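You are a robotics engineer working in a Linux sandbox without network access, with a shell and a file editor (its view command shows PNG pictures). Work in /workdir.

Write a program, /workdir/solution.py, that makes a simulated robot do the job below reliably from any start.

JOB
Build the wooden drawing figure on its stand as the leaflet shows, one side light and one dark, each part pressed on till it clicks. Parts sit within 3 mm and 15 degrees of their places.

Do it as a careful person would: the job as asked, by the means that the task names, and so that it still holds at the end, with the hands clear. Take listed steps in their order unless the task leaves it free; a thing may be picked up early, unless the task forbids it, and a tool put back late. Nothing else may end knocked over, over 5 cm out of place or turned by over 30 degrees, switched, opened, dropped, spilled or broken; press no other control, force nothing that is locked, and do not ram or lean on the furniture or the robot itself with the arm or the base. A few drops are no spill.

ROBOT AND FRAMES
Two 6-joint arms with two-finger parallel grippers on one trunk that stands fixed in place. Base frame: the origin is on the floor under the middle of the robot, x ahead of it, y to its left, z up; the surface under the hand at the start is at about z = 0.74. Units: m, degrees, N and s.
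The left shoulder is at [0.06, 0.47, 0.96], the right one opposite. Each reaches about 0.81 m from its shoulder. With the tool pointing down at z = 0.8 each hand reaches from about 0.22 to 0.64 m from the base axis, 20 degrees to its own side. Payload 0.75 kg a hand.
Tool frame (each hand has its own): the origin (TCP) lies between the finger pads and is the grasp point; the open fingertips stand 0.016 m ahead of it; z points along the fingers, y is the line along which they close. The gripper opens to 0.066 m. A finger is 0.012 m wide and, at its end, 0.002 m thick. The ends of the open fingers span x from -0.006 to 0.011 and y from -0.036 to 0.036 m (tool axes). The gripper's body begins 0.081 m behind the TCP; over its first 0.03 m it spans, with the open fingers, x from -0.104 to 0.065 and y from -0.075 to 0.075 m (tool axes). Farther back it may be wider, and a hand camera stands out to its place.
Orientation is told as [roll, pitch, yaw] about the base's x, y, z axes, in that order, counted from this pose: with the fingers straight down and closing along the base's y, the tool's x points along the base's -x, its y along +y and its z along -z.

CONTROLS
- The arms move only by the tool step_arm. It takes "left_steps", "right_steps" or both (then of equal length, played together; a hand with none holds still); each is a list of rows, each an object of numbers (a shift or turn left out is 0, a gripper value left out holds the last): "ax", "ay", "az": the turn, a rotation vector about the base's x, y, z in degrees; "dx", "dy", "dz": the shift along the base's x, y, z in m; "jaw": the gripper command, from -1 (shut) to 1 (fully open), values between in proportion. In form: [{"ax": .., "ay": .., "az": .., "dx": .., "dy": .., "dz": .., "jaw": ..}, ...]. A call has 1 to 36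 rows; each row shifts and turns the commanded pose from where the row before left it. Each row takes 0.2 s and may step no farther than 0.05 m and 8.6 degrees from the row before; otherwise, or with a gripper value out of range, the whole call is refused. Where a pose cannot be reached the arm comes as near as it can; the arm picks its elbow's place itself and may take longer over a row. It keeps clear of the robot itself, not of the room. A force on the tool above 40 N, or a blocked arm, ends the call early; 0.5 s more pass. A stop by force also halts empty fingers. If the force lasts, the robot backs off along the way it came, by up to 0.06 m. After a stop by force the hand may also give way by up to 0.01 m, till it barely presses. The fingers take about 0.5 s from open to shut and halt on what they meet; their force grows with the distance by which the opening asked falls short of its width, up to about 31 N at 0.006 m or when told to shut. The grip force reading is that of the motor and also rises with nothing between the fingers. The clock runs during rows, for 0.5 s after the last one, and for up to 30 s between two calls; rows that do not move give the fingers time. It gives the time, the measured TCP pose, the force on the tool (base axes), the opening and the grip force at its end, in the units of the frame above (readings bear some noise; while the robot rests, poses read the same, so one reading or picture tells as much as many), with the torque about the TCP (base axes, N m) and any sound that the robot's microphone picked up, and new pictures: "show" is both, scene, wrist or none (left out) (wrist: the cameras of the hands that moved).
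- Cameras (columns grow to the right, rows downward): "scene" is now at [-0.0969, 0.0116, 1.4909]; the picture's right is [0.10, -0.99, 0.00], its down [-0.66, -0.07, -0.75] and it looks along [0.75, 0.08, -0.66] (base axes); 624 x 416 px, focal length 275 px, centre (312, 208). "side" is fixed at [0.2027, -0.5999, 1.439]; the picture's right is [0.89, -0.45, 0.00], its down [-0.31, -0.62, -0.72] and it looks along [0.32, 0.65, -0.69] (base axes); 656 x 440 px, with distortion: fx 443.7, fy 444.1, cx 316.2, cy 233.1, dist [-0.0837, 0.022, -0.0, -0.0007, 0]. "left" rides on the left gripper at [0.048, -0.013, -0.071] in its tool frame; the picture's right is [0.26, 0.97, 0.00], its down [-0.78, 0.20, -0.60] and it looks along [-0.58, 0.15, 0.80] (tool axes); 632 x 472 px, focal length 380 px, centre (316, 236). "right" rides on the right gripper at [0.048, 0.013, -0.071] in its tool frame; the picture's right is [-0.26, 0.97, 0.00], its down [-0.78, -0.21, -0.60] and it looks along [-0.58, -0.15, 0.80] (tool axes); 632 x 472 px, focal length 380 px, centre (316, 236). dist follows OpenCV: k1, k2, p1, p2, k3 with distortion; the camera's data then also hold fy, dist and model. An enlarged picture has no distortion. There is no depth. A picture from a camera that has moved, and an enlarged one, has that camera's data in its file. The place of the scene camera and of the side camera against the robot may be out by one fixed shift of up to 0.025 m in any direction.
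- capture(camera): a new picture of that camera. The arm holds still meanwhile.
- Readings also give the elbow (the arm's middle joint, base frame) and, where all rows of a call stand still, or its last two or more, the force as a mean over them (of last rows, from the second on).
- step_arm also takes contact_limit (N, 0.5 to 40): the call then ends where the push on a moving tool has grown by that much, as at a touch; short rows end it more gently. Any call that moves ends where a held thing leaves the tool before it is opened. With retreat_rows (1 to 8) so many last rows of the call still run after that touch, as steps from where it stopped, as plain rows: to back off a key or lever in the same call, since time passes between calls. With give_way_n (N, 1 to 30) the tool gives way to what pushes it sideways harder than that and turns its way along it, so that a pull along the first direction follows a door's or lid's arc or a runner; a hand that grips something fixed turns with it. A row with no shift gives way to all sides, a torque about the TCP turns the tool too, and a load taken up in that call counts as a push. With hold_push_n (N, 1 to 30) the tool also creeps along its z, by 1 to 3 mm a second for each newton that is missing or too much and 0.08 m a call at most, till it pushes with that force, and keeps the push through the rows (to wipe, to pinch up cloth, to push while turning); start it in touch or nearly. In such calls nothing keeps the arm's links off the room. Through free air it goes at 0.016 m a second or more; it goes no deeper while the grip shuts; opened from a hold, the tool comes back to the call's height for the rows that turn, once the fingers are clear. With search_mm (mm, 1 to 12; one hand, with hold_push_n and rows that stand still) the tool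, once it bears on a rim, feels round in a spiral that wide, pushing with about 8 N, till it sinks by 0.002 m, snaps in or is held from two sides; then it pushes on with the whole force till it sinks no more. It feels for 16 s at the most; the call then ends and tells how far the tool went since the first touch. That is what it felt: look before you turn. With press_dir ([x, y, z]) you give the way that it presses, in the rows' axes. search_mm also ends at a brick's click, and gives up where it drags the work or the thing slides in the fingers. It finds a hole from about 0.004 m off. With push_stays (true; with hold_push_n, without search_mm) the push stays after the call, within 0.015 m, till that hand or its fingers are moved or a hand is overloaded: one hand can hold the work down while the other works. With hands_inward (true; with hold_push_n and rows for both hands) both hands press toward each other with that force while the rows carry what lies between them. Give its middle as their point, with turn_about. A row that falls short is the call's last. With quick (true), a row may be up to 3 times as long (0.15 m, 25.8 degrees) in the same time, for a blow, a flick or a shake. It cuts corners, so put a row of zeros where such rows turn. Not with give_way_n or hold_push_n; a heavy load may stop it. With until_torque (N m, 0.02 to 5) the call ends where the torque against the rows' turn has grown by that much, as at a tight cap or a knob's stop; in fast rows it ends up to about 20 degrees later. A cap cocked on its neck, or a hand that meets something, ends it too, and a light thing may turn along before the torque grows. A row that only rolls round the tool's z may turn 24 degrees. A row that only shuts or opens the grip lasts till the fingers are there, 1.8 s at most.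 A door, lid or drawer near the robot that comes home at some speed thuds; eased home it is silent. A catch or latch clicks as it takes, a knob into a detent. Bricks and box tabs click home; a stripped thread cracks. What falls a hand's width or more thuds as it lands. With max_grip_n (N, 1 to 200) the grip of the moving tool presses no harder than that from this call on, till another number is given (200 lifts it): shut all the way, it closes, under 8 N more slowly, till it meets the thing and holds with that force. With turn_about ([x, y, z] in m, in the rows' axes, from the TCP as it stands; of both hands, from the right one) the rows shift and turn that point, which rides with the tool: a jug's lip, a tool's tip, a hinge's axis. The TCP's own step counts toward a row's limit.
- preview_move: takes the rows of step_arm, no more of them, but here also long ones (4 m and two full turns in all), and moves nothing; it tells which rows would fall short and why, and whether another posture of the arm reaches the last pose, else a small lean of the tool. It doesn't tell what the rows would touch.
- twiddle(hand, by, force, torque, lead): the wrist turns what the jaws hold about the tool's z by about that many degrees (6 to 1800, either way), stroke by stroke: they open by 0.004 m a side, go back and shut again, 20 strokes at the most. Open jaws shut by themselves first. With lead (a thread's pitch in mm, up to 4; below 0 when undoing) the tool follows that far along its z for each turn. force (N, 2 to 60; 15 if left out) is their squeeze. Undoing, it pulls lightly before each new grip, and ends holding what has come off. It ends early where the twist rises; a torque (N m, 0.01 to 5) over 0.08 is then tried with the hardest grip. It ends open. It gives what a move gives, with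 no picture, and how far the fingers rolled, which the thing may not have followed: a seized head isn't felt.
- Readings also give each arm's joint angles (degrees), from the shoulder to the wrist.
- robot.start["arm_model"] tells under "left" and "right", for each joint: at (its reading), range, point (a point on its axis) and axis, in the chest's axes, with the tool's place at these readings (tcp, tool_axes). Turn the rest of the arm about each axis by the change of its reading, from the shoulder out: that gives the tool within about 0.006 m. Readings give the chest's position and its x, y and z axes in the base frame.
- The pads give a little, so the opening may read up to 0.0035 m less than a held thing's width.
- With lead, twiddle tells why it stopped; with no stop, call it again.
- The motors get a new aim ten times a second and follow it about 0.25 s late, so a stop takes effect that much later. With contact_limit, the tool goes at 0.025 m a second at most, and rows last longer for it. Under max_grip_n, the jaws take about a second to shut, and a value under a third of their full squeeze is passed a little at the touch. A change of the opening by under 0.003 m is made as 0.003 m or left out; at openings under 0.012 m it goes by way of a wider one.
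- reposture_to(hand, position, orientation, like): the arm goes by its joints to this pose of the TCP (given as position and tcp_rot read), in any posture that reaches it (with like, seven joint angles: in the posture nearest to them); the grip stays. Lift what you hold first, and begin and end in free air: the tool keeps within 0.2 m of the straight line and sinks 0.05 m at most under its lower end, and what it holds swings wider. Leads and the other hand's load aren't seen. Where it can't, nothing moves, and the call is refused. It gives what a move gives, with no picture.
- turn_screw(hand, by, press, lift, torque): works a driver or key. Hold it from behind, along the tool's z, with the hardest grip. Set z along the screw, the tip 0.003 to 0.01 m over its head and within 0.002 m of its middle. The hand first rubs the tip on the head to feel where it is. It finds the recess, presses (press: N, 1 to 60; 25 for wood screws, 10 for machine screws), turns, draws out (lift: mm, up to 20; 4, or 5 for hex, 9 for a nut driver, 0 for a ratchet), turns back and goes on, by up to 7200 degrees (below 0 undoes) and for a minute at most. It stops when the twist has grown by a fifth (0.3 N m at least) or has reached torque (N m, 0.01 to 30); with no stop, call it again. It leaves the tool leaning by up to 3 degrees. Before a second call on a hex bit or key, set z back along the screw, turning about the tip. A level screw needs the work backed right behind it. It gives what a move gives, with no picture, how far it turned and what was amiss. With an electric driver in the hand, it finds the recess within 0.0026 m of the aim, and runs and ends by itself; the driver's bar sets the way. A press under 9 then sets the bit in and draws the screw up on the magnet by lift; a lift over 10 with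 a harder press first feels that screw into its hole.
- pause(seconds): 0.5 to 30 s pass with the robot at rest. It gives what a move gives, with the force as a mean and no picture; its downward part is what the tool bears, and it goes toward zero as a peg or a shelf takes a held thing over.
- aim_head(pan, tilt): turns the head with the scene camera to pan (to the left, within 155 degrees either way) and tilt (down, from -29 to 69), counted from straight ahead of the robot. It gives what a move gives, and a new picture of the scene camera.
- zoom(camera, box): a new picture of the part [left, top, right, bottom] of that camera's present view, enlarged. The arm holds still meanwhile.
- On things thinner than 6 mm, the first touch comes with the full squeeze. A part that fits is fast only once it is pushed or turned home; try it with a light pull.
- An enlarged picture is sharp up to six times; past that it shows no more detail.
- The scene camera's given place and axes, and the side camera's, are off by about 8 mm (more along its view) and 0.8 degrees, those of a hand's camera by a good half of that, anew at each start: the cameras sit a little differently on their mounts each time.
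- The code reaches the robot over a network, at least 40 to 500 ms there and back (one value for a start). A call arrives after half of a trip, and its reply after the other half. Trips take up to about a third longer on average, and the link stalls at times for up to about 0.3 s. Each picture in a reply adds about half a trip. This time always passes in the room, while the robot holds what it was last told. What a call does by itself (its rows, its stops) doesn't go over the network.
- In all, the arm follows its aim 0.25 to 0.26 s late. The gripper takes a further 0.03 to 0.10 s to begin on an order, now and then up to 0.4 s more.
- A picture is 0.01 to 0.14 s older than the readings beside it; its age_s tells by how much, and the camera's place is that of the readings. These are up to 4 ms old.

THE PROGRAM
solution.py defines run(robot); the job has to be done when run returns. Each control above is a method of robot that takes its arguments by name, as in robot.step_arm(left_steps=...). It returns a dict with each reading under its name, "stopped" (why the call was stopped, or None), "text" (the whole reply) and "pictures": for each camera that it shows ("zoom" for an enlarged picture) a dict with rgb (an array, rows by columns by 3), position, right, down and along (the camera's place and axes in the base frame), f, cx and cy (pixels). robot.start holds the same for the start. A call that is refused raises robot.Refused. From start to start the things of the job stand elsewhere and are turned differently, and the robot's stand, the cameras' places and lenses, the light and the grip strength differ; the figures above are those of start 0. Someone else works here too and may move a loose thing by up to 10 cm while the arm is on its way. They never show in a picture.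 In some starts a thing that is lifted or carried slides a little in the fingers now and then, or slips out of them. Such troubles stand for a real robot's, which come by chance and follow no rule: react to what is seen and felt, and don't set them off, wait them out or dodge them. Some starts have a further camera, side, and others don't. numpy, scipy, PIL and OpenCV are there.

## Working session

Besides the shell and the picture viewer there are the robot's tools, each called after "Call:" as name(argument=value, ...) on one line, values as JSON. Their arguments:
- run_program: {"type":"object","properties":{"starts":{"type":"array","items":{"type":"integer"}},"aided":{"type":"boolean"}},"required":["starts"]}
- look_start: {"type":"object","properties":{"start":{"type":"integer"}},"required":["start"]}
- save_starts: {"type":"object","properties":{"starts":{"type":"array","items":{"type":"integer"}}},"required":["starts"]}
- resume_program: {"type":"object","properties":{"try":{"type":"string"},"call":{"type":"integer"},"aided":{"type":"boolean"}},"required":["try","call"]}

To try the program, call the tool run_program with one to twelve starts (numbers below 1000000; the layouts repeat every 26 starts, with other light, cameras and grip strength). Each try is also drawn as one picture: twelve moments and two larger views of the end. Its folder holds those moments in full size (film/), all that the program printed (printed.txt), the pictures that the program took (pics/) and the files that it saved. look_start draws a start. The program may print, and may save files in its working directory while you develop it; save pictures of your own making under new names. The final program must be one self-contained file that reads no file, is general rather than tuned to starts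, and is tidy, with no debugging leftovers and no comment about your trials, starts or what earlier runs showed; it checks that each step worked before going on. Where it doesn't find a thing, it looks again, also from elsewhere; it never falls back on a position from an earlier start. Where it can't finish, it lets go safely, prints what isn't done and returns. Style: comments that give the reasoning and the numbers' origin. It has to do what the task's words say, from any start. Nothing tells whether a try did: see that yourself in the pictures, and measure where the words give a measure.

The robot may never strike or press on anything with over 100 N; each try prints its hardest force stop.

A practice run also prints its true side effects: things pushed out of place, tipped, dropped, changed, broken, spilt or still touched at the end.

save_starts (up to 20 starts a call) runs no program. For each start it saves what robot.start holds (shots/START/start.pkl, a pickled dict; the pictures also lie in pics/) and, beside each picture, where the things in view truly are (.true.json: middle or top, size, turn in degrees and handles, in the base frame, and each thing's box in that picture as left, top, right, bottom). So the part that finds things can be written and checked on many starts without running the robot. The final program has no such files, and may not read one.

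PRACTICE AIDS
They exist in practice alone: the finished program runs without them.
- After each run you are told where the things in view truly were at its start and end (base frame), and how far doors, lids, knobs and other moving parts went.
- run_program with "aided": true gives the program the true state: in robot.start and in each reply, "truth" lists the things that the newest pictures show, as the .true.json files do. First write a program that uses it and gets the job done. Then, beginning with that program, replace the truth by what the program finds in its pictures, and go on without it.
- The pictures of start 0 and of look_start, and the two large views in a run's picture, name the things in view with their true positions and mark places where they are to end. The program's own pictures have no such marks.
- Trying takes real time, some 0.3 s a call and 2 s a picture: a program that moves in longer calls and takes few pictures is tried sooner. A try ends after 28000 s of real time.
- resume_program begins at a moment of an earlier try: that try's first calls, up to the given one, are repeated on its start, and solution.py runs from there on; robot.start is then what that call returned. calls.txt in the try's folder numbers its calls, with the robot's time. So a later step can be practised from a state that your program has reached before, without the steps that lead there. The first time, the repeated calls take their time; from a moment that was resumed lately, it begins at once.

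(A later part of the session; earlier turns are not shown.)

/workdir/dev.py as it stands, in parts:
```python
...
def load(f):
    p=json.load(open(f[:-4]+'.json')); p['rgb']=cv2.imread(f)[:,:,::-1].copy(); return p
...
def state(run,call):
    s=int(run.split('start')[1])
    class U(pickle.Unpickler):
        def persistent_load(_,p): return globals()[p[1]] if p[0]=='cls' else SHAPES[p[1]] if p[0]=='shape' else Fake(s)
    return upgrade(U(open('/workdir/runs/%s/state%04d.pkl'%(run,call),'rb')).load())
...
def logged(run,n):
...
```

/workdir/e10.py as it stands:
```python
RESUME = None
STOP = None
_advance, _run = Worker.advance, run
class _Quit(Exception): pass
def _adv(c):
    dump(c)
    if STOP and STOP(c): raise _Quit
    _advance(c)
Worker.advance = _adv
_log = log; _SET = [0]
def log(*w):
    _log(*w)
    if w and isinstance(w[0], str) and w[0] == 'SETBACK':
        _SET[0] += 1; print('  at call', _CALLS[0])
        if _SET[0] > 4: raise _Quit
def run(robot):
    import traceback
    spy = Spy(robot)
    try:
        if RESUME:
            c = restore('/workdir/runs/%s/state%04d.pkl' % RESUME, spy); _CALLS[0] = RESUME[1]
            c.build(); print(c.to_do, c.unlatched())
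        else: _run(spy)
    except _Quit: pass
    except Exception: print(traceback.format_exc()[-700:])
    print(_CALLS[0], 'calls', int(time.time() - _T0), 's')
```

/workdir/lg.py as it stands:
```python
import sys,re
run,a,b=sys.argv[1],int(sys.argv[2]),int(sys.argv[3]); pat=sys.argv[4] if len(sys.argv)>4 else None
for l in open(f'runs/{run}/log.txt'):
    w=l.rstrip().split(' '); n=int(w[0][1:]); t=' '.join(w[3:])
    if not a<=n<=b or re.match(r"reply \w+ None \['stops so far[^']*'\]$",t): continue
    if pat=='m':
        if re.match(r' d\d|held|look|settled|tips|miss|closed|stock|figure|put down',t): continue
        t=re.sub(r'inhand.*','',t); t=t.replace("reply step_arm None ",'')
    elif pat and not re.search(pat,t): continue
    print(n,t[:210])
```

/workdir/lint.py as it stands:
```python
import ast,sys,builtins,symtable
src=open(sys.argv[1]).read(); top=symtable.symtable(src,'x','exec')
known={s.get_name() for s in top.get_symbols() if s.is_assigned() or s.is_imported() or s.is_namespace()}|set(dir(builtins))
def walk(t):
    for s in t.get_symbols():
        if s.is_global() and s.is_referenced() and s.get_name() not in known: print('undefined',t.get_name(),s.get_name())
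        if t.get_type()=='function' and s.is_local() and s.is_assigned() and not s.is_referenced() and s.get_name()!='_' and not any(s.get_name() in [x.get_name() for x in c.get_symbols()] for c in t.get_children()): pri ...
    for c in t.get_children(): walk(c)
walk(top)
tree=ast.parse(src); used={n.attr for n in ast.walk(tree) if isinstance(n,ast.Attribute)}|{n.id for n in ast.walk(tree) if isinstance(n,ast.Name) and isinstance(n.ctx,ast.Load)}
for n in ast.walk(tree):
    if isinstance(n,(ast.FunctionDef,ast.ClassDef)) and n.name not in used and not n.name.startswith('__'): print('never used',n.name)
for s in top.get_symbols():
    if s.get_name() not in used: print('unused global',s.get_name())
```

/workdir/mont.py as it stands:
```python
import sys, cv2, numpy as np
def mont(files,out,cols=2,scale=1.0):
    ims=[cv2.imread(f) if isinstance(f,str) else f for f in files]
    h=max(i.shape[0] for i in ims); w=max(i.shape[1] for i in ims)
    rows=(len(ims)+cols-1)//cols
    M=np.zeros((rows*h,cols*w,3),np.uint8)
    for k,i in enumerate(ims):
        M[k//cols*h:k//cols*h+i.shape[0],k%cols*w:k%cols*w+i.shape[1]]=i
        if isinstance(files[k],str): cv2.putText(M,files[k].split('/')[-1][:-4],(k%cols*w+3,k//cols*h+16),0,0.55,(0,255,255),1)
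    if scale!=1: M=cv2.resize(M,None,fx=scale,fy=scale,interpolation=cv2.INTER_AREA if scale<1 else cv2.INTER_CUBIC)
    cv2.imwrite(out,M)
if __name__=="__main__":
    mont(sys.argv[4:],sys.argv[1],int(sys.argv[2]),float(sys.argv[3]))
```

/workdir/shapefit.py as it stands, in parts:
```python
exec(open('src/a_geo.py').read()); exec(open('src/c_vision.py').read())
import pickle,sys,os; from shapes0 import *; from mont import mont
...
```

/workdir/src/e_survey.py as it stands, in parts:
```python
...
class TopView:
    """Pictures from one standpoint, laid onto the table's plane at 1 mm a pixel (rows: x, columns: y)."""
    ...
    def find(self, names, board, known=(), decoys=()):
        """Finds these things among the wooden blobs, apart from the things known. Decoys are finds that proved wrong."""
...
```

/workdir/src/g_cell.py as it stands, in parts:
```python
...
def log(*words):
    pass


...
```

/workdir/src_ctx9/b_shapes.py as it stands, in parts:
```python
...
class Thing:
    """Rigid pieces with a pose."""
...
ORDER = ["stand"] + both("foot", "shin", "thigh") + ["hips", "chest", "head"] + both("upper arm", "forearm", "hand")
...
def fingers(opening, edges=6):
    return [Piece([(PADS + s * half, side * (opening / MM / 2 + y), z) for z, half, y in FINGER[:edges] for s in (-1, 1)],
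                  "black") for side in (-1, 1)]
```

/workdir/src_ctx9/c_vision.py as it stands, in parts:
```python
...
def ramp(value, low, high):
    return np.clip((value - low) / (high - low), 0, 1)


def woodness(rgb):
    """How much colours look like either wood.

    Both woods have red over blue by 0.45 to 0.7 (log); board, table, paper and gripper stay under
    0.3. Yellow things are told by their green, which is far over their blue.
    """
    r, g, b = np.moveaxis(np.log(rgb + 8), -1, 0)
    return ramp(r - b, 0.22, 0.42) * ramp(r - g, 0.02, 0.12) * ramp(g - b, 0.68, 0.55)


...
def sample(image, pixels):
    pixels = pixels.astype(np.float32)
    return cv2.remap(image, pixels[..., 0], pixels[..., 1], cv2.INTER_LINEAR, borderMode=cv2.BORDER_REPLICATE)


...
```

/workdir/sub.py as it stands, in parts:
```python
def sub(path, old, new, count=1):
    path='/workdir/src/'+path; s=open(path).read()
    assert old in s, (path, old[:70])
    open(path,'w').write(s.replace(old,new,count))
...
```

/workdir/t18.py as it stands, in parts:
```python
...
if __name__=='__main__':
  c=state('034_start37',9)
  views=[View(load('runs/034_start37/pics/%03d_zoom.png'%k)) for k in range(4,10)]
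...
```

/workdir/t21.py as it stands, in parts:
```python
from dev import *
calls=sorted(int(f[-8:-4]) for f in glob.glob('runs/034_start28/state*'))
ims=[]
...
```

View /workdir/v/a.png

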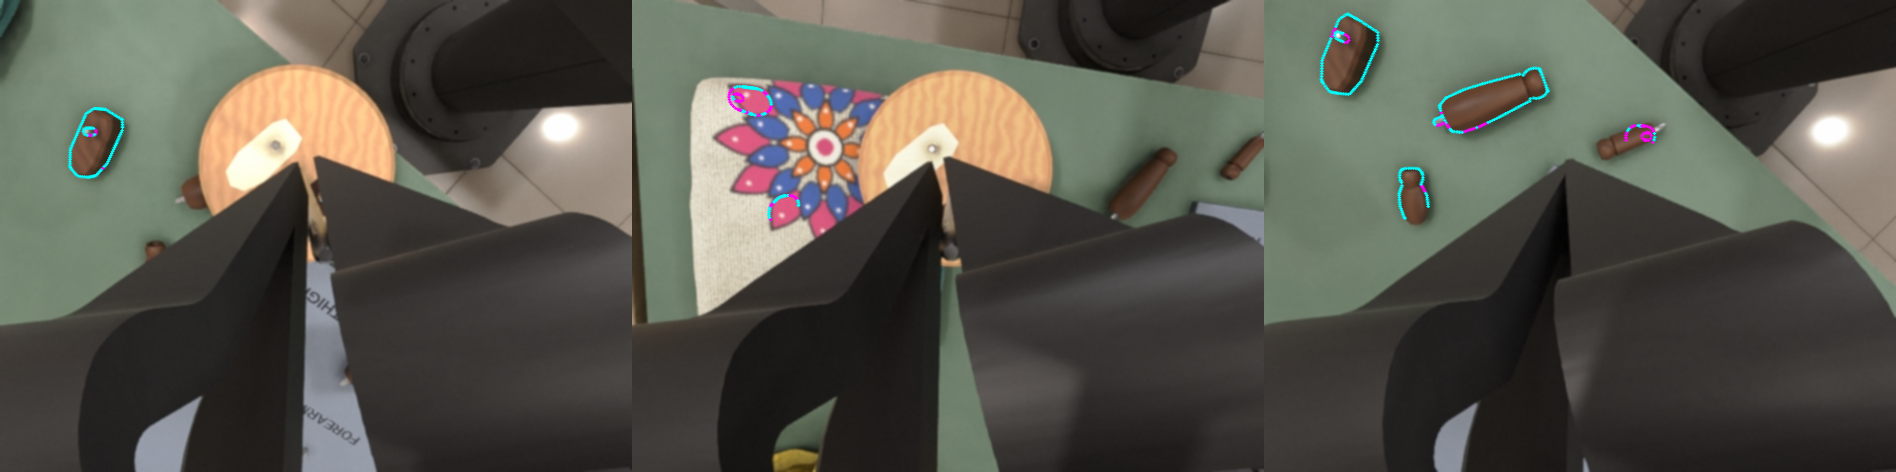

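```bash
cd /workdir; cat > t22.py <<'EOF'
from dev import *
import random
random.seed(1)
for run in ('034_start28','034_start35','034_start0','034_start37','032_start30','033_start1','033_start7'):
    fs=sorted(glob.glob(f'runs/{run}/d*.jpg')); px={'light':[],'dark':[]}
    for f in random.sample(fs,min(len(fs),40)):
        if not os.path.exists(f[:-4]+'.pkl'): continue
        calls,T,things,screens=pickle.load(open(f[:-4]+'.pkl','rb'))
        im=cv2.imread(f)[:,:,::-1].astype(np.float32)
        if im.shape[1]!=632 and im.shape[1]!=624: pass
        w=woodness(im); m=cv2.erode((w>.9).astype(np.uint8),np.ones((9,9)))>0
        v=np.log(im[m]+8)
        if len(v): 
            px['light'].append(v[v[:,0]>5.0]); px['dark'].append(v[v[:,0]<4.8])
    for k,v in px.items():
        if not v: continue
        v=np.vstack(v); print(run,k,len(v),'r-g',np.percentile(v[:,0]-v[:,1],(1,50,99)),'g-b',np.percentile(v[:,1]-v[:,2],(1,5,50,99)),'r-b',np.percentile(v[:,0]-v[:,2],(1,50,99)))
c=state('034_start28',301); v,things,screens=logged('034_start28',81)
hand=Thing('hand',screens[0][1],fingers(.002)); top=TopView([v],[hand])
print(c.things['dark forearm'].centre)
cv2.imwrite('v/a.png',np.hstack([np.clip(top.rgb[:300,100:500,::-1]*128,0,255).astype(np.uint8),cv2.cvtColor((top.dark[:300,100:500]*255).astype(np.uint8),cv2.COLOR_GRAY2BGR)]))
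f=top.find(ORDER,c.board);print(' '.join('%s:%.2f'%(k,x.merit) for k,x in f.items()))
EOF
export OMP_NUM_THREADS=1; python3 t22.py
```

```text
034_start28 light 131232 r-g [0.14 0.23 0.31] g-b [0.23 0.25 0.3  0.4 ] r-b [0.43 0.53 0.63]
034_start28 dark 104124 r-g [0.16 0.33 0.43] g-b [0.15 0.17 0.26 0.39] r-b [0.43 0.57 0.76]
034_start35 light 361193 r-g [0.16 0.25 0.36] g-b [0.22 0.25 0.31 0.41] r-b [0.42 0.57 0.71]
034_start35 dark 266327 r-g [0.2  0.29 0.44] g-b [0.16 0.19 0.3  0.45] r-b [0.45 0.6  0.8 ]
034_start0 light 326461 r-g [0.16 0.26 0.33] g-b [0.23 0.25 0.29 0.38] r-b [0.44 0.56 0.64]
034_start0 dark 141453 r-g [0.19 0.26 0.42] g-b [0.16 0.2  0.34 0.44] r-b [0.45 0.6  0.76]
034_start37 light 280363 r-g [0.13 0.26 0.34] g-b [0.26 0.29 0.35 0.42] r-b [0.46 0.61 0.69]
034_start37 dark 102460 r-g [0.18 0.28 0.44] g-b [0.15 0.18 0.3  0.49] r-b [0.45 0.6  0.8 ]
032_start30 light 321498 r-g [0.16 0.25 0.35] g-b [0.21 0.23 0.3  0.41] r-b [0.43 0.56 0.68]
032_start30 dark 174780 r-g [0.19 0.29 0.47] g-b [0.14 0.18 0.29 0.43] r-b [0.44 0.58 0.85]
033_start1 light 124909 r-g [0.14 0.25 0.34] g-b [0.2  0.27 0.31 0.4 ] r-b [0.46 0.57 0.67]
033_start1 dark 36143 r-g [0.25 0.36 0.45] g-b [0.13 0.16 0.22 0.44] r-b [0.46 0.58 0.82]
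033_start7 light 147548 r-g [0.16 0.28 0.33] g-b [0.25 0.26 0.32 0.39] r-b [0.5  0.59 0.65]
033_start7 dark 11296 r-g [0.21 0.37 0.48] g-b [0.09 0.14 0.21 0.42] r-b [0.44 0.58 0.82]
[ 0.33 -0.15  0.75]
dark thigh:1.74 dark hand:1.73 dark forearm:1.72 dark foot:1.70
```

View /workdir/v/a.png

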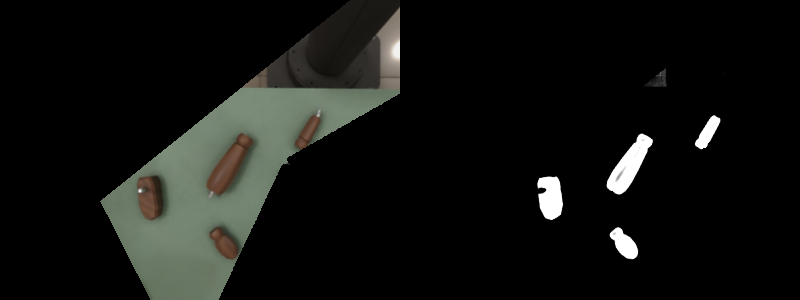

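```bash
cd /workdir; cat > p10.py <<'EOF'
from sub import *
sub('c_vision.py','''    0.3. Yellow things are told by their green, which is far over their blue.
''','''    0.3. The woods' green is 0.1 to 0.45 over their blue; in yellow things it is more, in pink ones less.
''')
sub('c_vision.py','ramp(g - b, 0.68, 0.55)','ramp(g - b, 0.68, 0.55) * ramp(g - b, -0.04, 0.05)')
EOF
python3 p10.py; ./build.sh e10.py; python3 lint.py solution.py | head -20
```

```text
unused bearers_of other
unused fingers side
unused fit sign
unused search wooden
unused guesses k
unused second_guess at
unused begin T
unused take_stock held
unused clearings goal
unused put_aside middle
unused f w
never used persistent_id
never used persistent_load
unused global sys
```

Call:
run_program(starts=[37,54,3,13])

```text
start 37: the program ran to its end; ended at 907 s after 578 calls; force stops 0; side effects: none; picture: runs/036_start37/film.png
truly, at the start (base frame, m): weighted figure stand middle [0.33, 0.175, 0.826], turned 160.0 degrees; light foot middle [0.63, 0.046, 0.753], turned 2.0 degrees; light shin middle [0.381, 0.303, 0.757], turned -138.0 degrees; light thigh middle [0.516, 0.337, 0.759], turned 176.0 degrees; dark foot middle [0.394, 0.011, 0.758], turned 13.0 degrees; dark shin middle [0.461, -0.155, 0.757], turned 168.0 degrees; dark thigh middle [0.473, -0.229, 0.759], turned -73.0 degrees; hips middle [0.636, 0.132, 0.756], turned 33.0 degrees; chest middle [0.612, -0.041, 0.764], turned 76.0 degrees; head middle [0.577, 0.289, 0.772], turned -89.0 degrees; light upper arm middle [0.466, 0.171, 0.757], turned -117.0 degrees; light forearm middle [0.477, 0.386, 0.746], turned 84.0 degrees; light hand middle [0.653, 0.234, 0.746], turned 129.0 degrees; dark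 upper arm middle [0.388, -0.142, 0.757], turned 176.0 degrees; dark forearm middle [0.481, -0.078, 0.755], turned -139.0 degrees; dark hand middle [0.537, -0.196, 0.755], turned 148.0 degrees
truly, at the end (base frame, m): weighted figure stand middle [0.429, -0.001, 0.83], turned -90.0 degrees; light foot middle [0.419, 0.017, 0.781], turned -89.0 degrees; light shin middle [0.429, 0.018, 0.817], turned 67.0 degrees; light thigh middle [0.429, 0.018, 0.876], turned 74.0 degrees; dark foot middle [0.419, -0.02, 0.781], turned -91.0 degrees; dark shin middle [0.429, -0.02, 0.817], turned -104.0 degrees; dark thigh middle [0.429, -0.02, 0.876], turned -101.0 degrees; hips middle [0.429, -0.001, 0.924], turned 91.0 degrees; chest middle [0.638, -0.034, 0.759], turned 62.0 degrees; head middle [0.577, 0.289, 0.772], turned -89.0 degrees; light upper arm middle [0.466, 0.171, 0.757], turned -117.0 degrees; light forearm middle [0.477, 0.386, 0.746], turned 84.0 degrees; light hand middle [0.653, 0.234, 0.746], turned 129.0 degrees; dark upper arm middle [0.389, -0.142, 0.757], turned 176.0 degrees; dark forearm middle [0.481, -0.078, 0.755], turned -139.0 degrees; dark hand middle [0.538, -0.196, 0.755], turned 148.0 degrees
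Setback at the stand: the right arm was stopped (stopped in row 3 (right hand): the held thing left the tool; the commanded pose is now the measured one).
  at call 18
Setback at the light foot: the light foot and its seat don't show where they should.
  at call 195
Setback at the chest: no hand can take the chest.
  at call 558
Setback at the chest: no hand can take the chest.
  at call 569
Setback at the chest: no hand can take the chest.
  at call 578
578 calls 1666 s

start 54: the program ran to its end; ended at 1631 s after 1074 calls; force stops 2, the hardest at 40 N; side effects: none; picture: runs/036_start54/film.png
truly, at the start (base frame, m): weighted figure stand middle [0.629, -0.102, 0.828], turned 177.0 degrees; light foot middle [0.39, 0.456, 0.749], turned -170.0 degrees; light shin middle [0.446, 0.364, 0.757], turned -5.0 degrees; light thigh middle [0.507, 0.345, 0.759], turned -89.0 degrees; dark foot middle [0.482, -0.113, 0.758], turned 69.0 degrees; dark shin middle [0.401, -0.077, 0.757], turned 83.0 degrees; dark thigh middle [0.545, 0.057, 0.759], turned -28.0 degrees; hips middle [0.644, 0.125, 0.755], turned 175.0 degrees; chest middle [0.404, 0.115, 0.764], turned 106.0 degrees; head middle [0.577, 0.34, 0.772], turned -90.0 degrees; light upper arm middle [0.667, 0.221, 0.748], turned 22.0 degrees; light forearm middle [0.665, 0.354, 0.746], turned 176.0 degrees; light hand middle [0.62, 0.389, 0.753], turned -95.0 degrees; dark upper arm middle [0.498, 0.093, 0.757], turned -70.0 degrees; dark forearm middle [0.467, -0.027, 0.755], turned 53.0 degrees; dark hand middle [0.44, -0.237, 0.746], turned 123.0 degrees
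truly, at the end (base frame, m): weighted figure stand middle [0.433, 0.001, 0.83], turned -90.0 degrees; light foot middle [0.423, 0.02, 0.781], turned -89.0 degrees; light shin middle [0.433, 0.021, 0.817], turned 114.0 degrees; light thigh middle [0.433, 0.021, 0.876], turned 43.0 degrees; dark foot middle [0.423, -0.018, 0.781], turned -89.0 degrees; dark shin middle [0.433, -0.018, 0.817], turned -113.0 degrees; dark thigh middle [0.433, -0.018, 0.876], turned -74.0 degrees; hips middle [0.433, 0.001, 0.924], turned 89.0 degrees; chest middle [0.433, 0.001, 0.972], turned -89.0 degrees; head middle [0.433, 0.001, 1.024], turned -94.0 degrees; light upper arm middle [0.433, 0.038, 1.024], turned 10.0 degrees; light forearm middle [0.433, 0.038, 1.066], turned 93.0 degrees; light hand middle [0.586, 0.036, 0.755], turned -11.0 degrees; dark upper arm middle [0.434, -0.036, 1.024], turned -149.0 degrees; dark forearm middle [0.434, -0.036, 1.066], turned -108.0 degrees; dark hand middle [0.44, -0.237, 0.746], turned 123.0 degrees
Setback at the stand: the right arm was stopped (stopped in row 3 (right hand): the force on the tool passed its limit at 40 N (the readings are from after the stop); the commanded pose is now the measured one).
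  at call 132
Setback at the stand: the right arm was stopped (stopped in row 4 (right hand): the force on the tool passed its limit at 40 N (the readings are from after the stop); the commanded pose is now the measured one).
  at call 136
Setback at the light hand: no hand can take the light hand.
  at call 922
Setback at the light hand: the light hand is not to be seen.
  at call 959
Setback at the light hand: the light hand and its seat don't show where they should.
  at call 1074
1074 calls 2572 s

start 3: the program ran to its end; ended at 665 s after 370 calls; force stops 0; side effects: none; picture: runs/036_start3/film.png
truly, at the start (base frame, m): weighted figure stand middle [0.458, 0.042, 0.83], turned 71.0 degrees; light foot middle [0.335, 0.02, 0.749], turned 92.0 degrees; light shin middle [0.381, 0.181, 0.757], turned -168.0 degrees; light thigh middle [0.461, 0.278, 0.759], turned 104.0 degrees; dark foot middle [0.434, -0.086, 0.758], turned 76.0 degrees; dark shin middle [0.409, -0.139, 0.757], turned 133.0 degrees; dark thigh middle [0.319, -0.056, 0.75], turned -34.0 degrees; hips middle [0.628, 0.124, 0.76], turned 25.0 degrees; chest middle [0.592, -0.199, 0.764], turned -13.0 degrees; head middle [0.577, 0.24, 0.772], turned -90.0 degrees; light upper arm middle [0.651, -0.043, 0.748], turned 122.0 degrees; light forearm middle [0.64, 0.194, 0.746], turned -74.0 degrees; light hand middle [0.408, 0.294, 0.755], turned 162.0 degrees; dark upper arm middle [0.481, -0.204, 0.757], turned 147.0 degrees; dark forearm middle [0.462, -0.162, 0.755], turned 131.0 degrees; dark hand middle [0.552, -0.265, 0.755], turned -147.0 degrees
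truly, at the end (base frame, m): weighted figure stand middle [0.422, -0.01, 0.83], turned -90.0 degrees; light foot middle [0.396, 0.019, 0.781], turned -88.0 degrees; light shin middle [0.381, 0.181, 0.757], turned -168.0 degrees; light thigh middle [0.461, 0.278, 0.759], turned 104.0 degrees; dark foot middle [0.328, -0.144, 0.749], turned -3.0 degrees; dark shin middle [0.409, -0.139, 0.757], turned 133.0 degrees; dark thigh middle [0.319, -0.056, 0.75], turned -34.0 degrees; hips middle [0.329, 0.252, 0.755], turned 114.0 degrees; chest middle [0.387, -0.355, 0.776], turned 27.0 degrees; head middle [0.577, 0.24, 0.772], turned -90.0 degrees; light upper arm middle [0.327, 0.169, 0.748], turned 12.0 degrees; light forearm middle [0.451, 0.187, 0.755], turned 155.0 degrees; light hand middle [0.408, 0.294, 0.755], turned 161.0 degrees; dark upper arm middle [0.481, -0.204, 0.757], turned 147.0 degrees; dark forearm middle [0.462, -0.162, 0.755], turned 131.0 degrees; dark hand middle [0.552, -0.265, 0.755], turned -147.0 degrees
Setback at the light foot: the light foot has left the fingers.
  at call 285
Setback at the light foot: no hand can take the light foot.
  at call 297
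Setback at the light foot: the light foot is not to be seen.
  at call 329
Setback at the light foot: no hand can take the light foot.
  at call 338
Setback at the light foot: the light foot is not to be seen.
  at call 370
370 calls 1073 s

start 13: the program ran to its end; ended at 1682 s after 1058 calls; force stops 0; side effects: none; picture: runs/036_start13/film.png
truly, at the start (base frame, m): weighted figure stand middle [0.596, 0.168, 0.826], turned -29.0 degrees; light foot middle [0.293, 0.08, 0.749], turned -48.0 degrees; light shin middle [0.363, 0.315, 0.757], turned 178.0 degrees; light thigh middle [0.523, 0.335, 0.759], turned 48.0 degrees; dark foot middle [0.345, -0.058, 0.758], turned 110.0 degrees; dark shin middle [0.44, 0.0, 0.757], turned -58.0 degrees; dark thigh middle [0.35, -0.265, 0.75], turned 166.0 degrees; hips middle [0.365, 0.081, 0.764], turned 86.0 degrees; chest middle [0.56, -0.211, 0.763], turned -107.0 degrees; head middle [0.527, 0.29, 0.772], turned -90.0 degrees; light upper arm middle [0.454, 0.416, 0.748], turned -22.0 degrees; light forearm middle [0.434, 0.21, 0.755], turned 12.0 degrees; light hand middle [0.606, 0.295, 0.746], turned 133.0 degrees; dark upper arm middle [0.449, -0.144, 0.757], turned 42.0 degrees; dark forearm middle [0.426, -0.085, 0.755], turned 6.0 degrees; dark hand middle [0.426, -0.277, 0.746], turned 177.0 degrees
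truly, at the end (base frame, m): weighted figure stand middle [0.428, 0.016, 0.83], turned -91.0 degrees; light foot middle [0.418, 0.035, 0.781], turned -90.0 degrees; light shin middle [0.428, 0.035, 0.817], turned 78.0 degrees; light thigh middle [0.428, 0.035, 0.876], turned 12.0 degrees; dark foot middle [0.418, -0.003, 0.781], turned -91.0 degrees; dark shin middle [0.428, -0.003, 0.817], turned -74.0 degrees; dark thigh middle [0.428, -0.003, 0.876], turned -73.0 degrees; hips middle [0.428, 0.016, 0.924], turned 91.0 degrees; chest middle [0.428, 0.016, 0.972], turned -91.0 degrees; head middle [0.428, 0.016, 1.024], turned -88.0 degrees; light upper arm middle [0.428, 0.053, 1.024], turned 66.0 degrees; light forearm middle [0.428, 0.053, 1.066], turned 109.0 degrees; light hand middle [0.428, 0.053, 1.098], turned 94.0 degrees; dark upper arm middle [0.428, -0.021, 1.024], turned -106.0 degrees; dark forearm middle [0.428, -0.021, 1.066], turned -97.0 degrees; dark hand middle [0.428, -0.021, 1.098], turned 90.0 degrees
Setback at the light foot: the light foot and its seat don't show where they should.
  at call 209
Setback at the dark foot: the dark foot sits too far askew in the fingers.
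  at call 312
The figure is built; every part was heard to click.
1058 calls 2857 s
```

```bash
cd /workdir; python3 lg.py 036_start37 0 215 | cut -c1-190 | grep -v "^[0-9]*  d[0-9]" | awk 'NR<25 || /STEP|SETB|stock|closed|held|sight|put down/' | head -90
```

```text
0 calibrated left 0.66 [0.8 0.1 -8.5]
1 calibrated right 0.66 [-3.4 3.0 3.9]
9 stock doubtful [] head:1.79 chest:1.77 dark shin:1.77 light shin:1.76 light thigh:1.74 dark upper arm:1.73 dark thigh:1.72 hips:1.72 light upper arm:1.71 light hand:1.69 dark hand:1.69 dar
9 look left d001 he:0.92 lish:0.88 lith:0.81 hi:0.93 liupar:0.83 liha:0.88 lifa:0.74 bo:0.93 [2.4 -9.8 0.6] [-1.6 -0.4 -1.8]
9 look right d002 ch:0.91 dash:0.88 daupar:0.90 dath:0.89 liupar:0.83 daha:0.91 dafo:0.88 dafa:0.88 lifo:0.64 bo:0.95 [-2.2 -2.5 4.2] [-0.5 -2.7 0.8]
9 STEP chest right 28.50 False True [0.0 0.0] False [-6.7 3.6 -6.4] [4.8 -4.5 -7.5]
12 look right d003 ch:0.89 hi:0.18 [-8.4 10.1 2.8] [-2.5 -2.0 -0.3]
14 look right d004 ch:0.87 lifo:0.25 [-7.8 9.9 3.2] [-2.4 -2.2 -0.3]
16 look right d005 ch:0.91 [-7.7 9.9 4.1] [-2.4 -2.4 -0.4]
17 miss [-0.2 0.7 -1.0] [0.1 -0.1 0.1] tips 2.27 lean [7.9 -2.1 0.0]
18 reply step_arm stopped in row 3 (right hand): the held thing left the tool; the commanded pose is now the measured one ['stopped in row 3 (right hand): the held thing left the tool; the c
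18 SETBACK the right arm was stopped (stopped in row 3 (right hand): the held thing left the tool; the commanded pose is now the measured one)
30 stock doubtful ['chest', 'light foot'] chest:1.76 stand:1.63 light foot:1.62 MISSING []
30 STEP hips left 18.01 False True [0.0 0.0] False [1.2 -7.1 -6.9] [-1.2 6.8 -7.2]
33 look left d006 hi:0.89 liha:0.92 lifo:0.81 [4.1 -7.8 0.5] [-0.7 -0.9 -1.5]
35 look left d007 hi:0.87 liha:0.85 lifo:0.86 [4.4 -7.4 0.4] [-0.8 -1.1 -1.5]
37 look left d008 hi:0.84 liha:0.56 [4.1 -7.3 0.3] [-0.6 -1.1 -1.6]
38 miss [-0.5 0.2 -1.6] [-0.1 0.1 -0.0] tips 8.77 lean [-2.9 -22.4 0.0]
39 closed 5 40.30 41.67
40 closed 14 38.00 41.67
42 held d009 hi:0.62 [1.4 4.1 4.1] [-1.8 -10.6 -10.5] 33.00 1
44 look left d010 st:0.87 bo:0.78 [1.9 -4.8 -2.0] [0.7 0.7 -1.1]
46 look left d011 liupar:0.66 bo:0.78 [1.7 -4.5 -1.6] [1.0 0.6 -1.1]
47 put down 1 [-0.7 -0.1 4.1] [-14.3 5.7 14.6]
51 stock doubtful ['light upper arm', 'light hand', 'hips'] hips:1.62 MISSING []
51 STEP dark foot left 22.32 False False [0.0 0.0] False [0.9 1.5 -9.8] [-4.9 -8.5 -1.7]
62 closed 5 43.00 42.88
63 closed 200 42.50 42.88
65 held d016 dafo:0.79 [0.7 0.7 0.1] [3.7 1.8 0.9] 42.50 1
70 put down 1 [-1.2 1.1 -1.0] [-10.6 7.2 3.7]
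74 STEP light foot left 58.62 False True [0.0 0.0] False [7.1 1.2 -6.9] [-6.8 -1.2 -7.2]
85 closed 5 20.30 24.36
86 closed 8 20.30 24.36
88 held d023 lifo:0.86 [-0.7 -0.4 -0.4] [10.7 1.4 9.6] 20.30 1
93 put down 1 [-1.3 1.2 -2.3] [-8.1 9.1 3.8]
97 STEP stand left 1.14 True False [0.0 0.0] False [2.2 -1.3 -9.7] [-8.4 4.8 -2.6]
106 closed 5 5.00 4.48
107 closed 200 4.50 4.48
109 held d030 st:0.68 [1.7 -0.1 0.4] [0.1 -0.4 0.2] 4.50 1
115 put down 1 [1.0 -2.5 7.9] [-11.9 16.9 -2.7]
127 stock doubtful ['dark thigh'] stand:1.73 dark thigh:1.71 MISSING []
127 STEP light foot left 25.27 False False [0.0 0.0] False [-1.3 -2.2 -9.7] [-4.8 -8.4 2.6]
138 closed 5 43.20 42.79
139 closed 200 42.50 42.79
141 held d037 lifo:0.79 [0.9 0.9 0.6] [-0.2 0.5 0.4] 42.50 1
146 put down 1 [-1.7 -0.9 -1.9] [-7.5 2.9 3.1]
150 STEP light foot left 11.97 False False [0.0 0.0] False [-0.0 -6.0 -8.0] [-0.0 -8.0 6.0]
161 closed 5 43.20 43.45
162 closed 200 42.50 43.45
164 held d044 lifo:0.62 [-0.6 0.3 -0.0] [-2.8 5.4 -1.3] 42.50 1
169 put down 1 [-1.0 -0.2 -1.8] [-5.7 3.2 4.6]
173 STEP light foot left 7.94 True False [0.0 0.0] False [6.9 -0.0 -7.2] [-7.2 0.0 -6.9]
183 closed 5 17.50 17.49
184 closed 200 16.50 17.49
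186 held d051 lifo:0.77 [0.5 -0.1 -1.5] [-0.2 0.6 2.4] 16.50 1
193 held d055 lifo:0.67 [0.9 0.2 0.2] [-0.0 -0.6 -0.1] 16.30 1
195 SETBACK the light foot and its seat don't show where they should
206 put down 1 [-1.2 0.6 0.1] [-9.1 6.6 6.4]
```

```bash
cd /workdir; python3 lg.py 036_start37 186 197 | cut -c1-200; python3 lg.py 036_start13 195 212 | cut -c1-200;  python3 lg.py 036_start13 295 315 | cut -c1-200; python3 lg.py 036_start3 240 300 | cut -c1-200
```

```text
186 held d051 lifo:0.77 [0.5 -0.1 -1.5] [-0.2 0.6 2.4] 16.50 1
187 figure d052 st:0.83 None 0.83 [432.4 -5.9 749.0] [-0.0 -0.0 -90.4]
190 look left d053 ch:0.81 st:0.82 liupar:0.78 dafo:0.86 dafa:0.75 he:0.91 bo:0.90 [6.7 -5.5 -2.0] [-0.3 -1.4 -1.3]
192 look right d054 dash:0.63 daupar:0.69 ch:0.78 st:0.87 dafa:0.78 bo:0.87 [-12.1 -1.3 -6.7] [-0.4 2.7 -1.2]
193 held d055 lifo:0.67 [0.9 0.2 0.2] [-0.0 -0.6 -0.1] 16.30 1
195  d056 st:0.38 lifo:0.40
195  d057 st:0.38 lifo:0.40
195  d058 st:0.38 lifo:0.40
195 SETBACK the light foot and its seat don't show where they should
195 push 3 [1.3 0.3 -4.8] [-0.2 0.5 3.6] 16.50
196 push 6 [0.1 -1.5 -9.6] [0.8 -1.4 3.0] 16.50
197 push 9 [-2.4 -3.2 -17.1] [0.5 -2.0 2.6] 16.50
198 push 12 [-3.7 -5.4 -22.0] [0.5 -0.4 3.6] 16.50
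199 push 15 [-3.7 -5.3 -22.1] [0.7 -1.7 8.2] 16.50
200 eased [-3.7 -5.4 -22.2] [-1.1 1.1 2.4]
201 held d066  [-6.7 0.4 0.1] [-0.4 15.7 -0.8] 16.50 7
203  d067 st:0.63
203  d068 st:0.63
203  d069 st:0.63
204 held d070  [0.0 0.0 0.0] [-0.0 0.0 -0.0] 16.50 10
206  d071 st:0.64
206  d072 st:0.64
206  d073 st:0.64
209 SETBACK the light foot and its seat don't show where they should
295 put down 1 [-0.0 -0.0 1.2] [-7.8 -4.4 8.5]
299 look right d102 dath:0.74 daha:0.90 dafo:0.74 bo:0.84 [9.8 -9.2 2.9] [-2.7 1.1 2.9]
299 STEP dark foot right 5.74 True False [0.0 0.0] False [7.7 -0.1 -6.4] [-6.4 0.2 -7.7]
302 look right d103 dath:0.61 daupar:0.37 ch:0.73 daha:0.82 dafa:0.59 dafo:0.68 [-7.5 -10.3 -6.8] [0.8 3.0 2.3]
304 look right d104 daupar:0.40 ch:0.71 daha:0.81 dash:0.66 dafo:0.59 [-7.9 -11.0 -6.9] [0.9 3.0 2.2]
306 look right d105 daupar:0.31 ch:0.72 daha:0.80 dash:0.56 dafo:0.63 [-7.6 -10.8 -6.9] [0.8 3.1 2.3]
307 miss [0.6 1.2 0.4] [-0.3 -0.1 0.0] tips 1.74 lean [0.0 -0.0 0.0]
308 closed 5 16.90 17.44
309 closed 200 16.20 17.44
311 held d106 dafo:0.64 [-1.5 -0.9 -0.7] [-3.0 -14.7 0.5] 16.20 7
312 figure d107 st:0.79 lifo:0.40 None 0.72 [432.4 14.1 750.0] [0.1 0.0 -91.3]
312 SETBACK the dark foot sits too far askew in the fingers
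240 held d069 lifo:0.82 [-1.2 0.4 -0.1] [2.2 -0.4 -0.5] 16.80 1
241 figure d070 st:0.77 None 0.77 [427.8 -9.9 749.1] [0.0 -0.0 -89.8]
243 look left d071 he:0.91 st:0.86 lifa:0.69 bo:0.94 [7.0 -5.9 3.5] [-0.1 -1.8 1.2]
245 look right d072 dath:0.76 dash:0.88 st:0.87 dafa:0.76 bo:0.85 [5.2 -8.3 -4.2] [2.9 1.2 4.1]
246 held d073 lifo:0.77 [0.2 0.0 0.0] [-0.1 -0.0 -0.1] 16.80 1
248  d074 st:0.51 lifo:0.50
248  d075 st:0.51 lifo:0.50
248  d076 st:0.51 lifo:0.50
248 sight [5.0 -23.1 24.6] [1.1 -2.3 -2.2] inhand [0.0 0.1 0.0] [-0.2 -0.1 -0.3] off [11.3 -7.7 -25.3] [3.4 -2.8 0.8] site [426.5 -9.4 750.4] [0.4 -0.1 -89.7]
252 held d077 lifo:0.75 [0.0 -0.0 0.0] [0.2 0.1 0.1] 16.80 1
254  d078 st:0.55 lifo:0.53
254  d079 st:0.55 lifo:0.53
254  d080 st:0.55 lifo:0.53
254 sight [2.8 0.2 15.1] [-0.6 0.4 -2.1] inhand [-0.1 0.0 0.2] [0.7 -0.0 -0.3] off [10.9 -8.4 -25.4] [3.5 -2.8 2.5] site [426.6 -9.1 750.4] [0.4 -0.1 -89.5]
256 settled True False 1.69
257 held d081 lifo:0.77 [0.0 0.0 -0.0] [-0.0 0.1 -0.0] 16.80 1
259  d082 st:0.56 lifo:0.51
259  d083 st:0.56 lifo:0.51
259  d084 st:0.56 lifo:0.51
259 sight [1.3 0.4 13.3] [-0.1 1.7 -1.2] inhand [0.1 -0.0 -0.2] [0.1 0.2 -0.1] off [10.7 -9.0 -24.5] [2.1 -3.4 2.7] site [426.6 -9.1 750.4] [0.4 -0.1 -89.6]
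260 dip [-0.9 -0.5 3.9] [-0.9 1.8 3.7]
261 down [1.4 0.2 -0.4] [-3.8 8.3 3.1]
262 held d085 lifo:0.68 [-0.1 0.1 -0.1] [-0.2 -0.2 -0.0] 16.80 1
264  d086 st:0.57 lifo:0.54
264  d087 st:0.57 lifo:0.54
264  d088 st:0.57 lifo:0.54
264 sight [1.0 0.3 0.1] [-0.2 1.7 0.2] inhand [-0.0 0.0 0.0] [-1.3 -0.2 0.3] off [10.8 -8.5 -24.5] [3.2 -3.3 0.7] site [426.6 -9.1 750.4] [0.4 -0.1 -89.7]
266 push 3 [1.1 -0.7 -5.6] [0.2 -1.8 2.7] 16.80
267 push 6 [-2.1 -2.8 -12.5] [-1.4 2.3 3.0] 16.80
268 push 9 [-4.4 -4.4 -19.1] [-0.6 -0.7 3.2] 16.80
269 push 12 [-6.2 -7.2 -26.5] [-0.8 1.1 2.3] 16.80
270 push 15 [-6.8 -7.6 -27.8] [-0.7 1.7 6.1] 16.80
271 eased [-6.8 -7.8 -28.1] [0.6 -0.6 2.0]
272 held d089 lifo:0.68 [0.2 0.0 0.1] [-0.0 -0.4 0.0] 16.80 1
274  d090 st:0.66 lifo:0.69
274  d091 st:0.66 lifo:0.69
274  d092 st:0.66 lifo:0.69
274 sight [-6.6 -12.1 -27.1] [-4.0 3.5 -1.2] inhand [0.1 -0.0 -0.0] [-0.1 -0.0 0.1] off [7.6 -8.8 -22.8] [4.3 -1.8 1.9] site [427.0 -9.4 750.4] [0.4 -0.1 -89.7]
285 SETBACK the light foot has left the fingers
297 stock doubtful [] stand:1.69 light foot:1.09 MISSING []
297 SETBACK no hand can take the light foot
```

```bash
cd /workdir; python3 lg.py 036_start13 170 194 | cut -c1-200 | tail -22; python3 mont.py v/a.png 3 0.85 runs/036_start3/d07[456].jpg runs/036_start37/d05[678].jpg
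```

```text
176 settled False False 2.03
177 held d054 lifo:0.82 [-0.0 0.0 -0.0] [0.0 -0.0 0.0] 16.50 1
179  d055 st:0.56 lifo:0.50
179  d056 st:0.56 lifo:0.50
179  d057 st:0.56 lifo:0.50
179 sight [1.0 3.0 12.8] [2.6 -1.8 -0.0] inhand [0.0 0.0 0.0] [0.0 0.0 -0.1] off [17.0 -8.7 -25.7] [3.8 -2.6 -4.3] site [431.6 14.7 750.8] [0.1 0.3 -90.9]
182 settled True True 2.28
183 held d058 lifo:0.81 [0.0 -0.0 0.0] [0.0 0.0 -0.0] 16.50 1
185  d059 st:0.55 lifo:0.49
185  d060 st:0.55 lifo:0.49
185  d061 st:0.55 lifo:0.49
185 sight [1.1 1.4 10.8] [0.5 -1.0 0.4] inhand [-0.0 0.0 0.0] [-0.0 -0.0 -0.0] off [17.4 -8.7 -27.0] [4.2 -3.0 -5.1] site [431.7 14.5 750.8] [0.1 0.3 -91.0]
188 settled True False 0.94
189 dip [-1.0 -0.3 4.0] [-3.5 7.5 3.1]
190 down [0.7 0.2 0.6] [-4.6 9.6 3.6]
191 held d062 lifo:0.79 [0.0 -0.0 -0.0] [0.0 -0.0 -0.0] 16.50 1
193  d063 st:0.55 lifo:0.47
193  d064 st:0.55 lifo:0.47
193  d065 st:0.55 lifo:0.47
193 sight [1.5 1.0 0.9] [1.6 1.1 2.3] inhand [0.1 -0.0 -0.1] [0.1 0.1 -0.1] off [17.8 -11.1 -27.3] [1.9 -4.5 -5.2] site [431.7 14.4 750.8] [0.1 0.3 -91.3]
```

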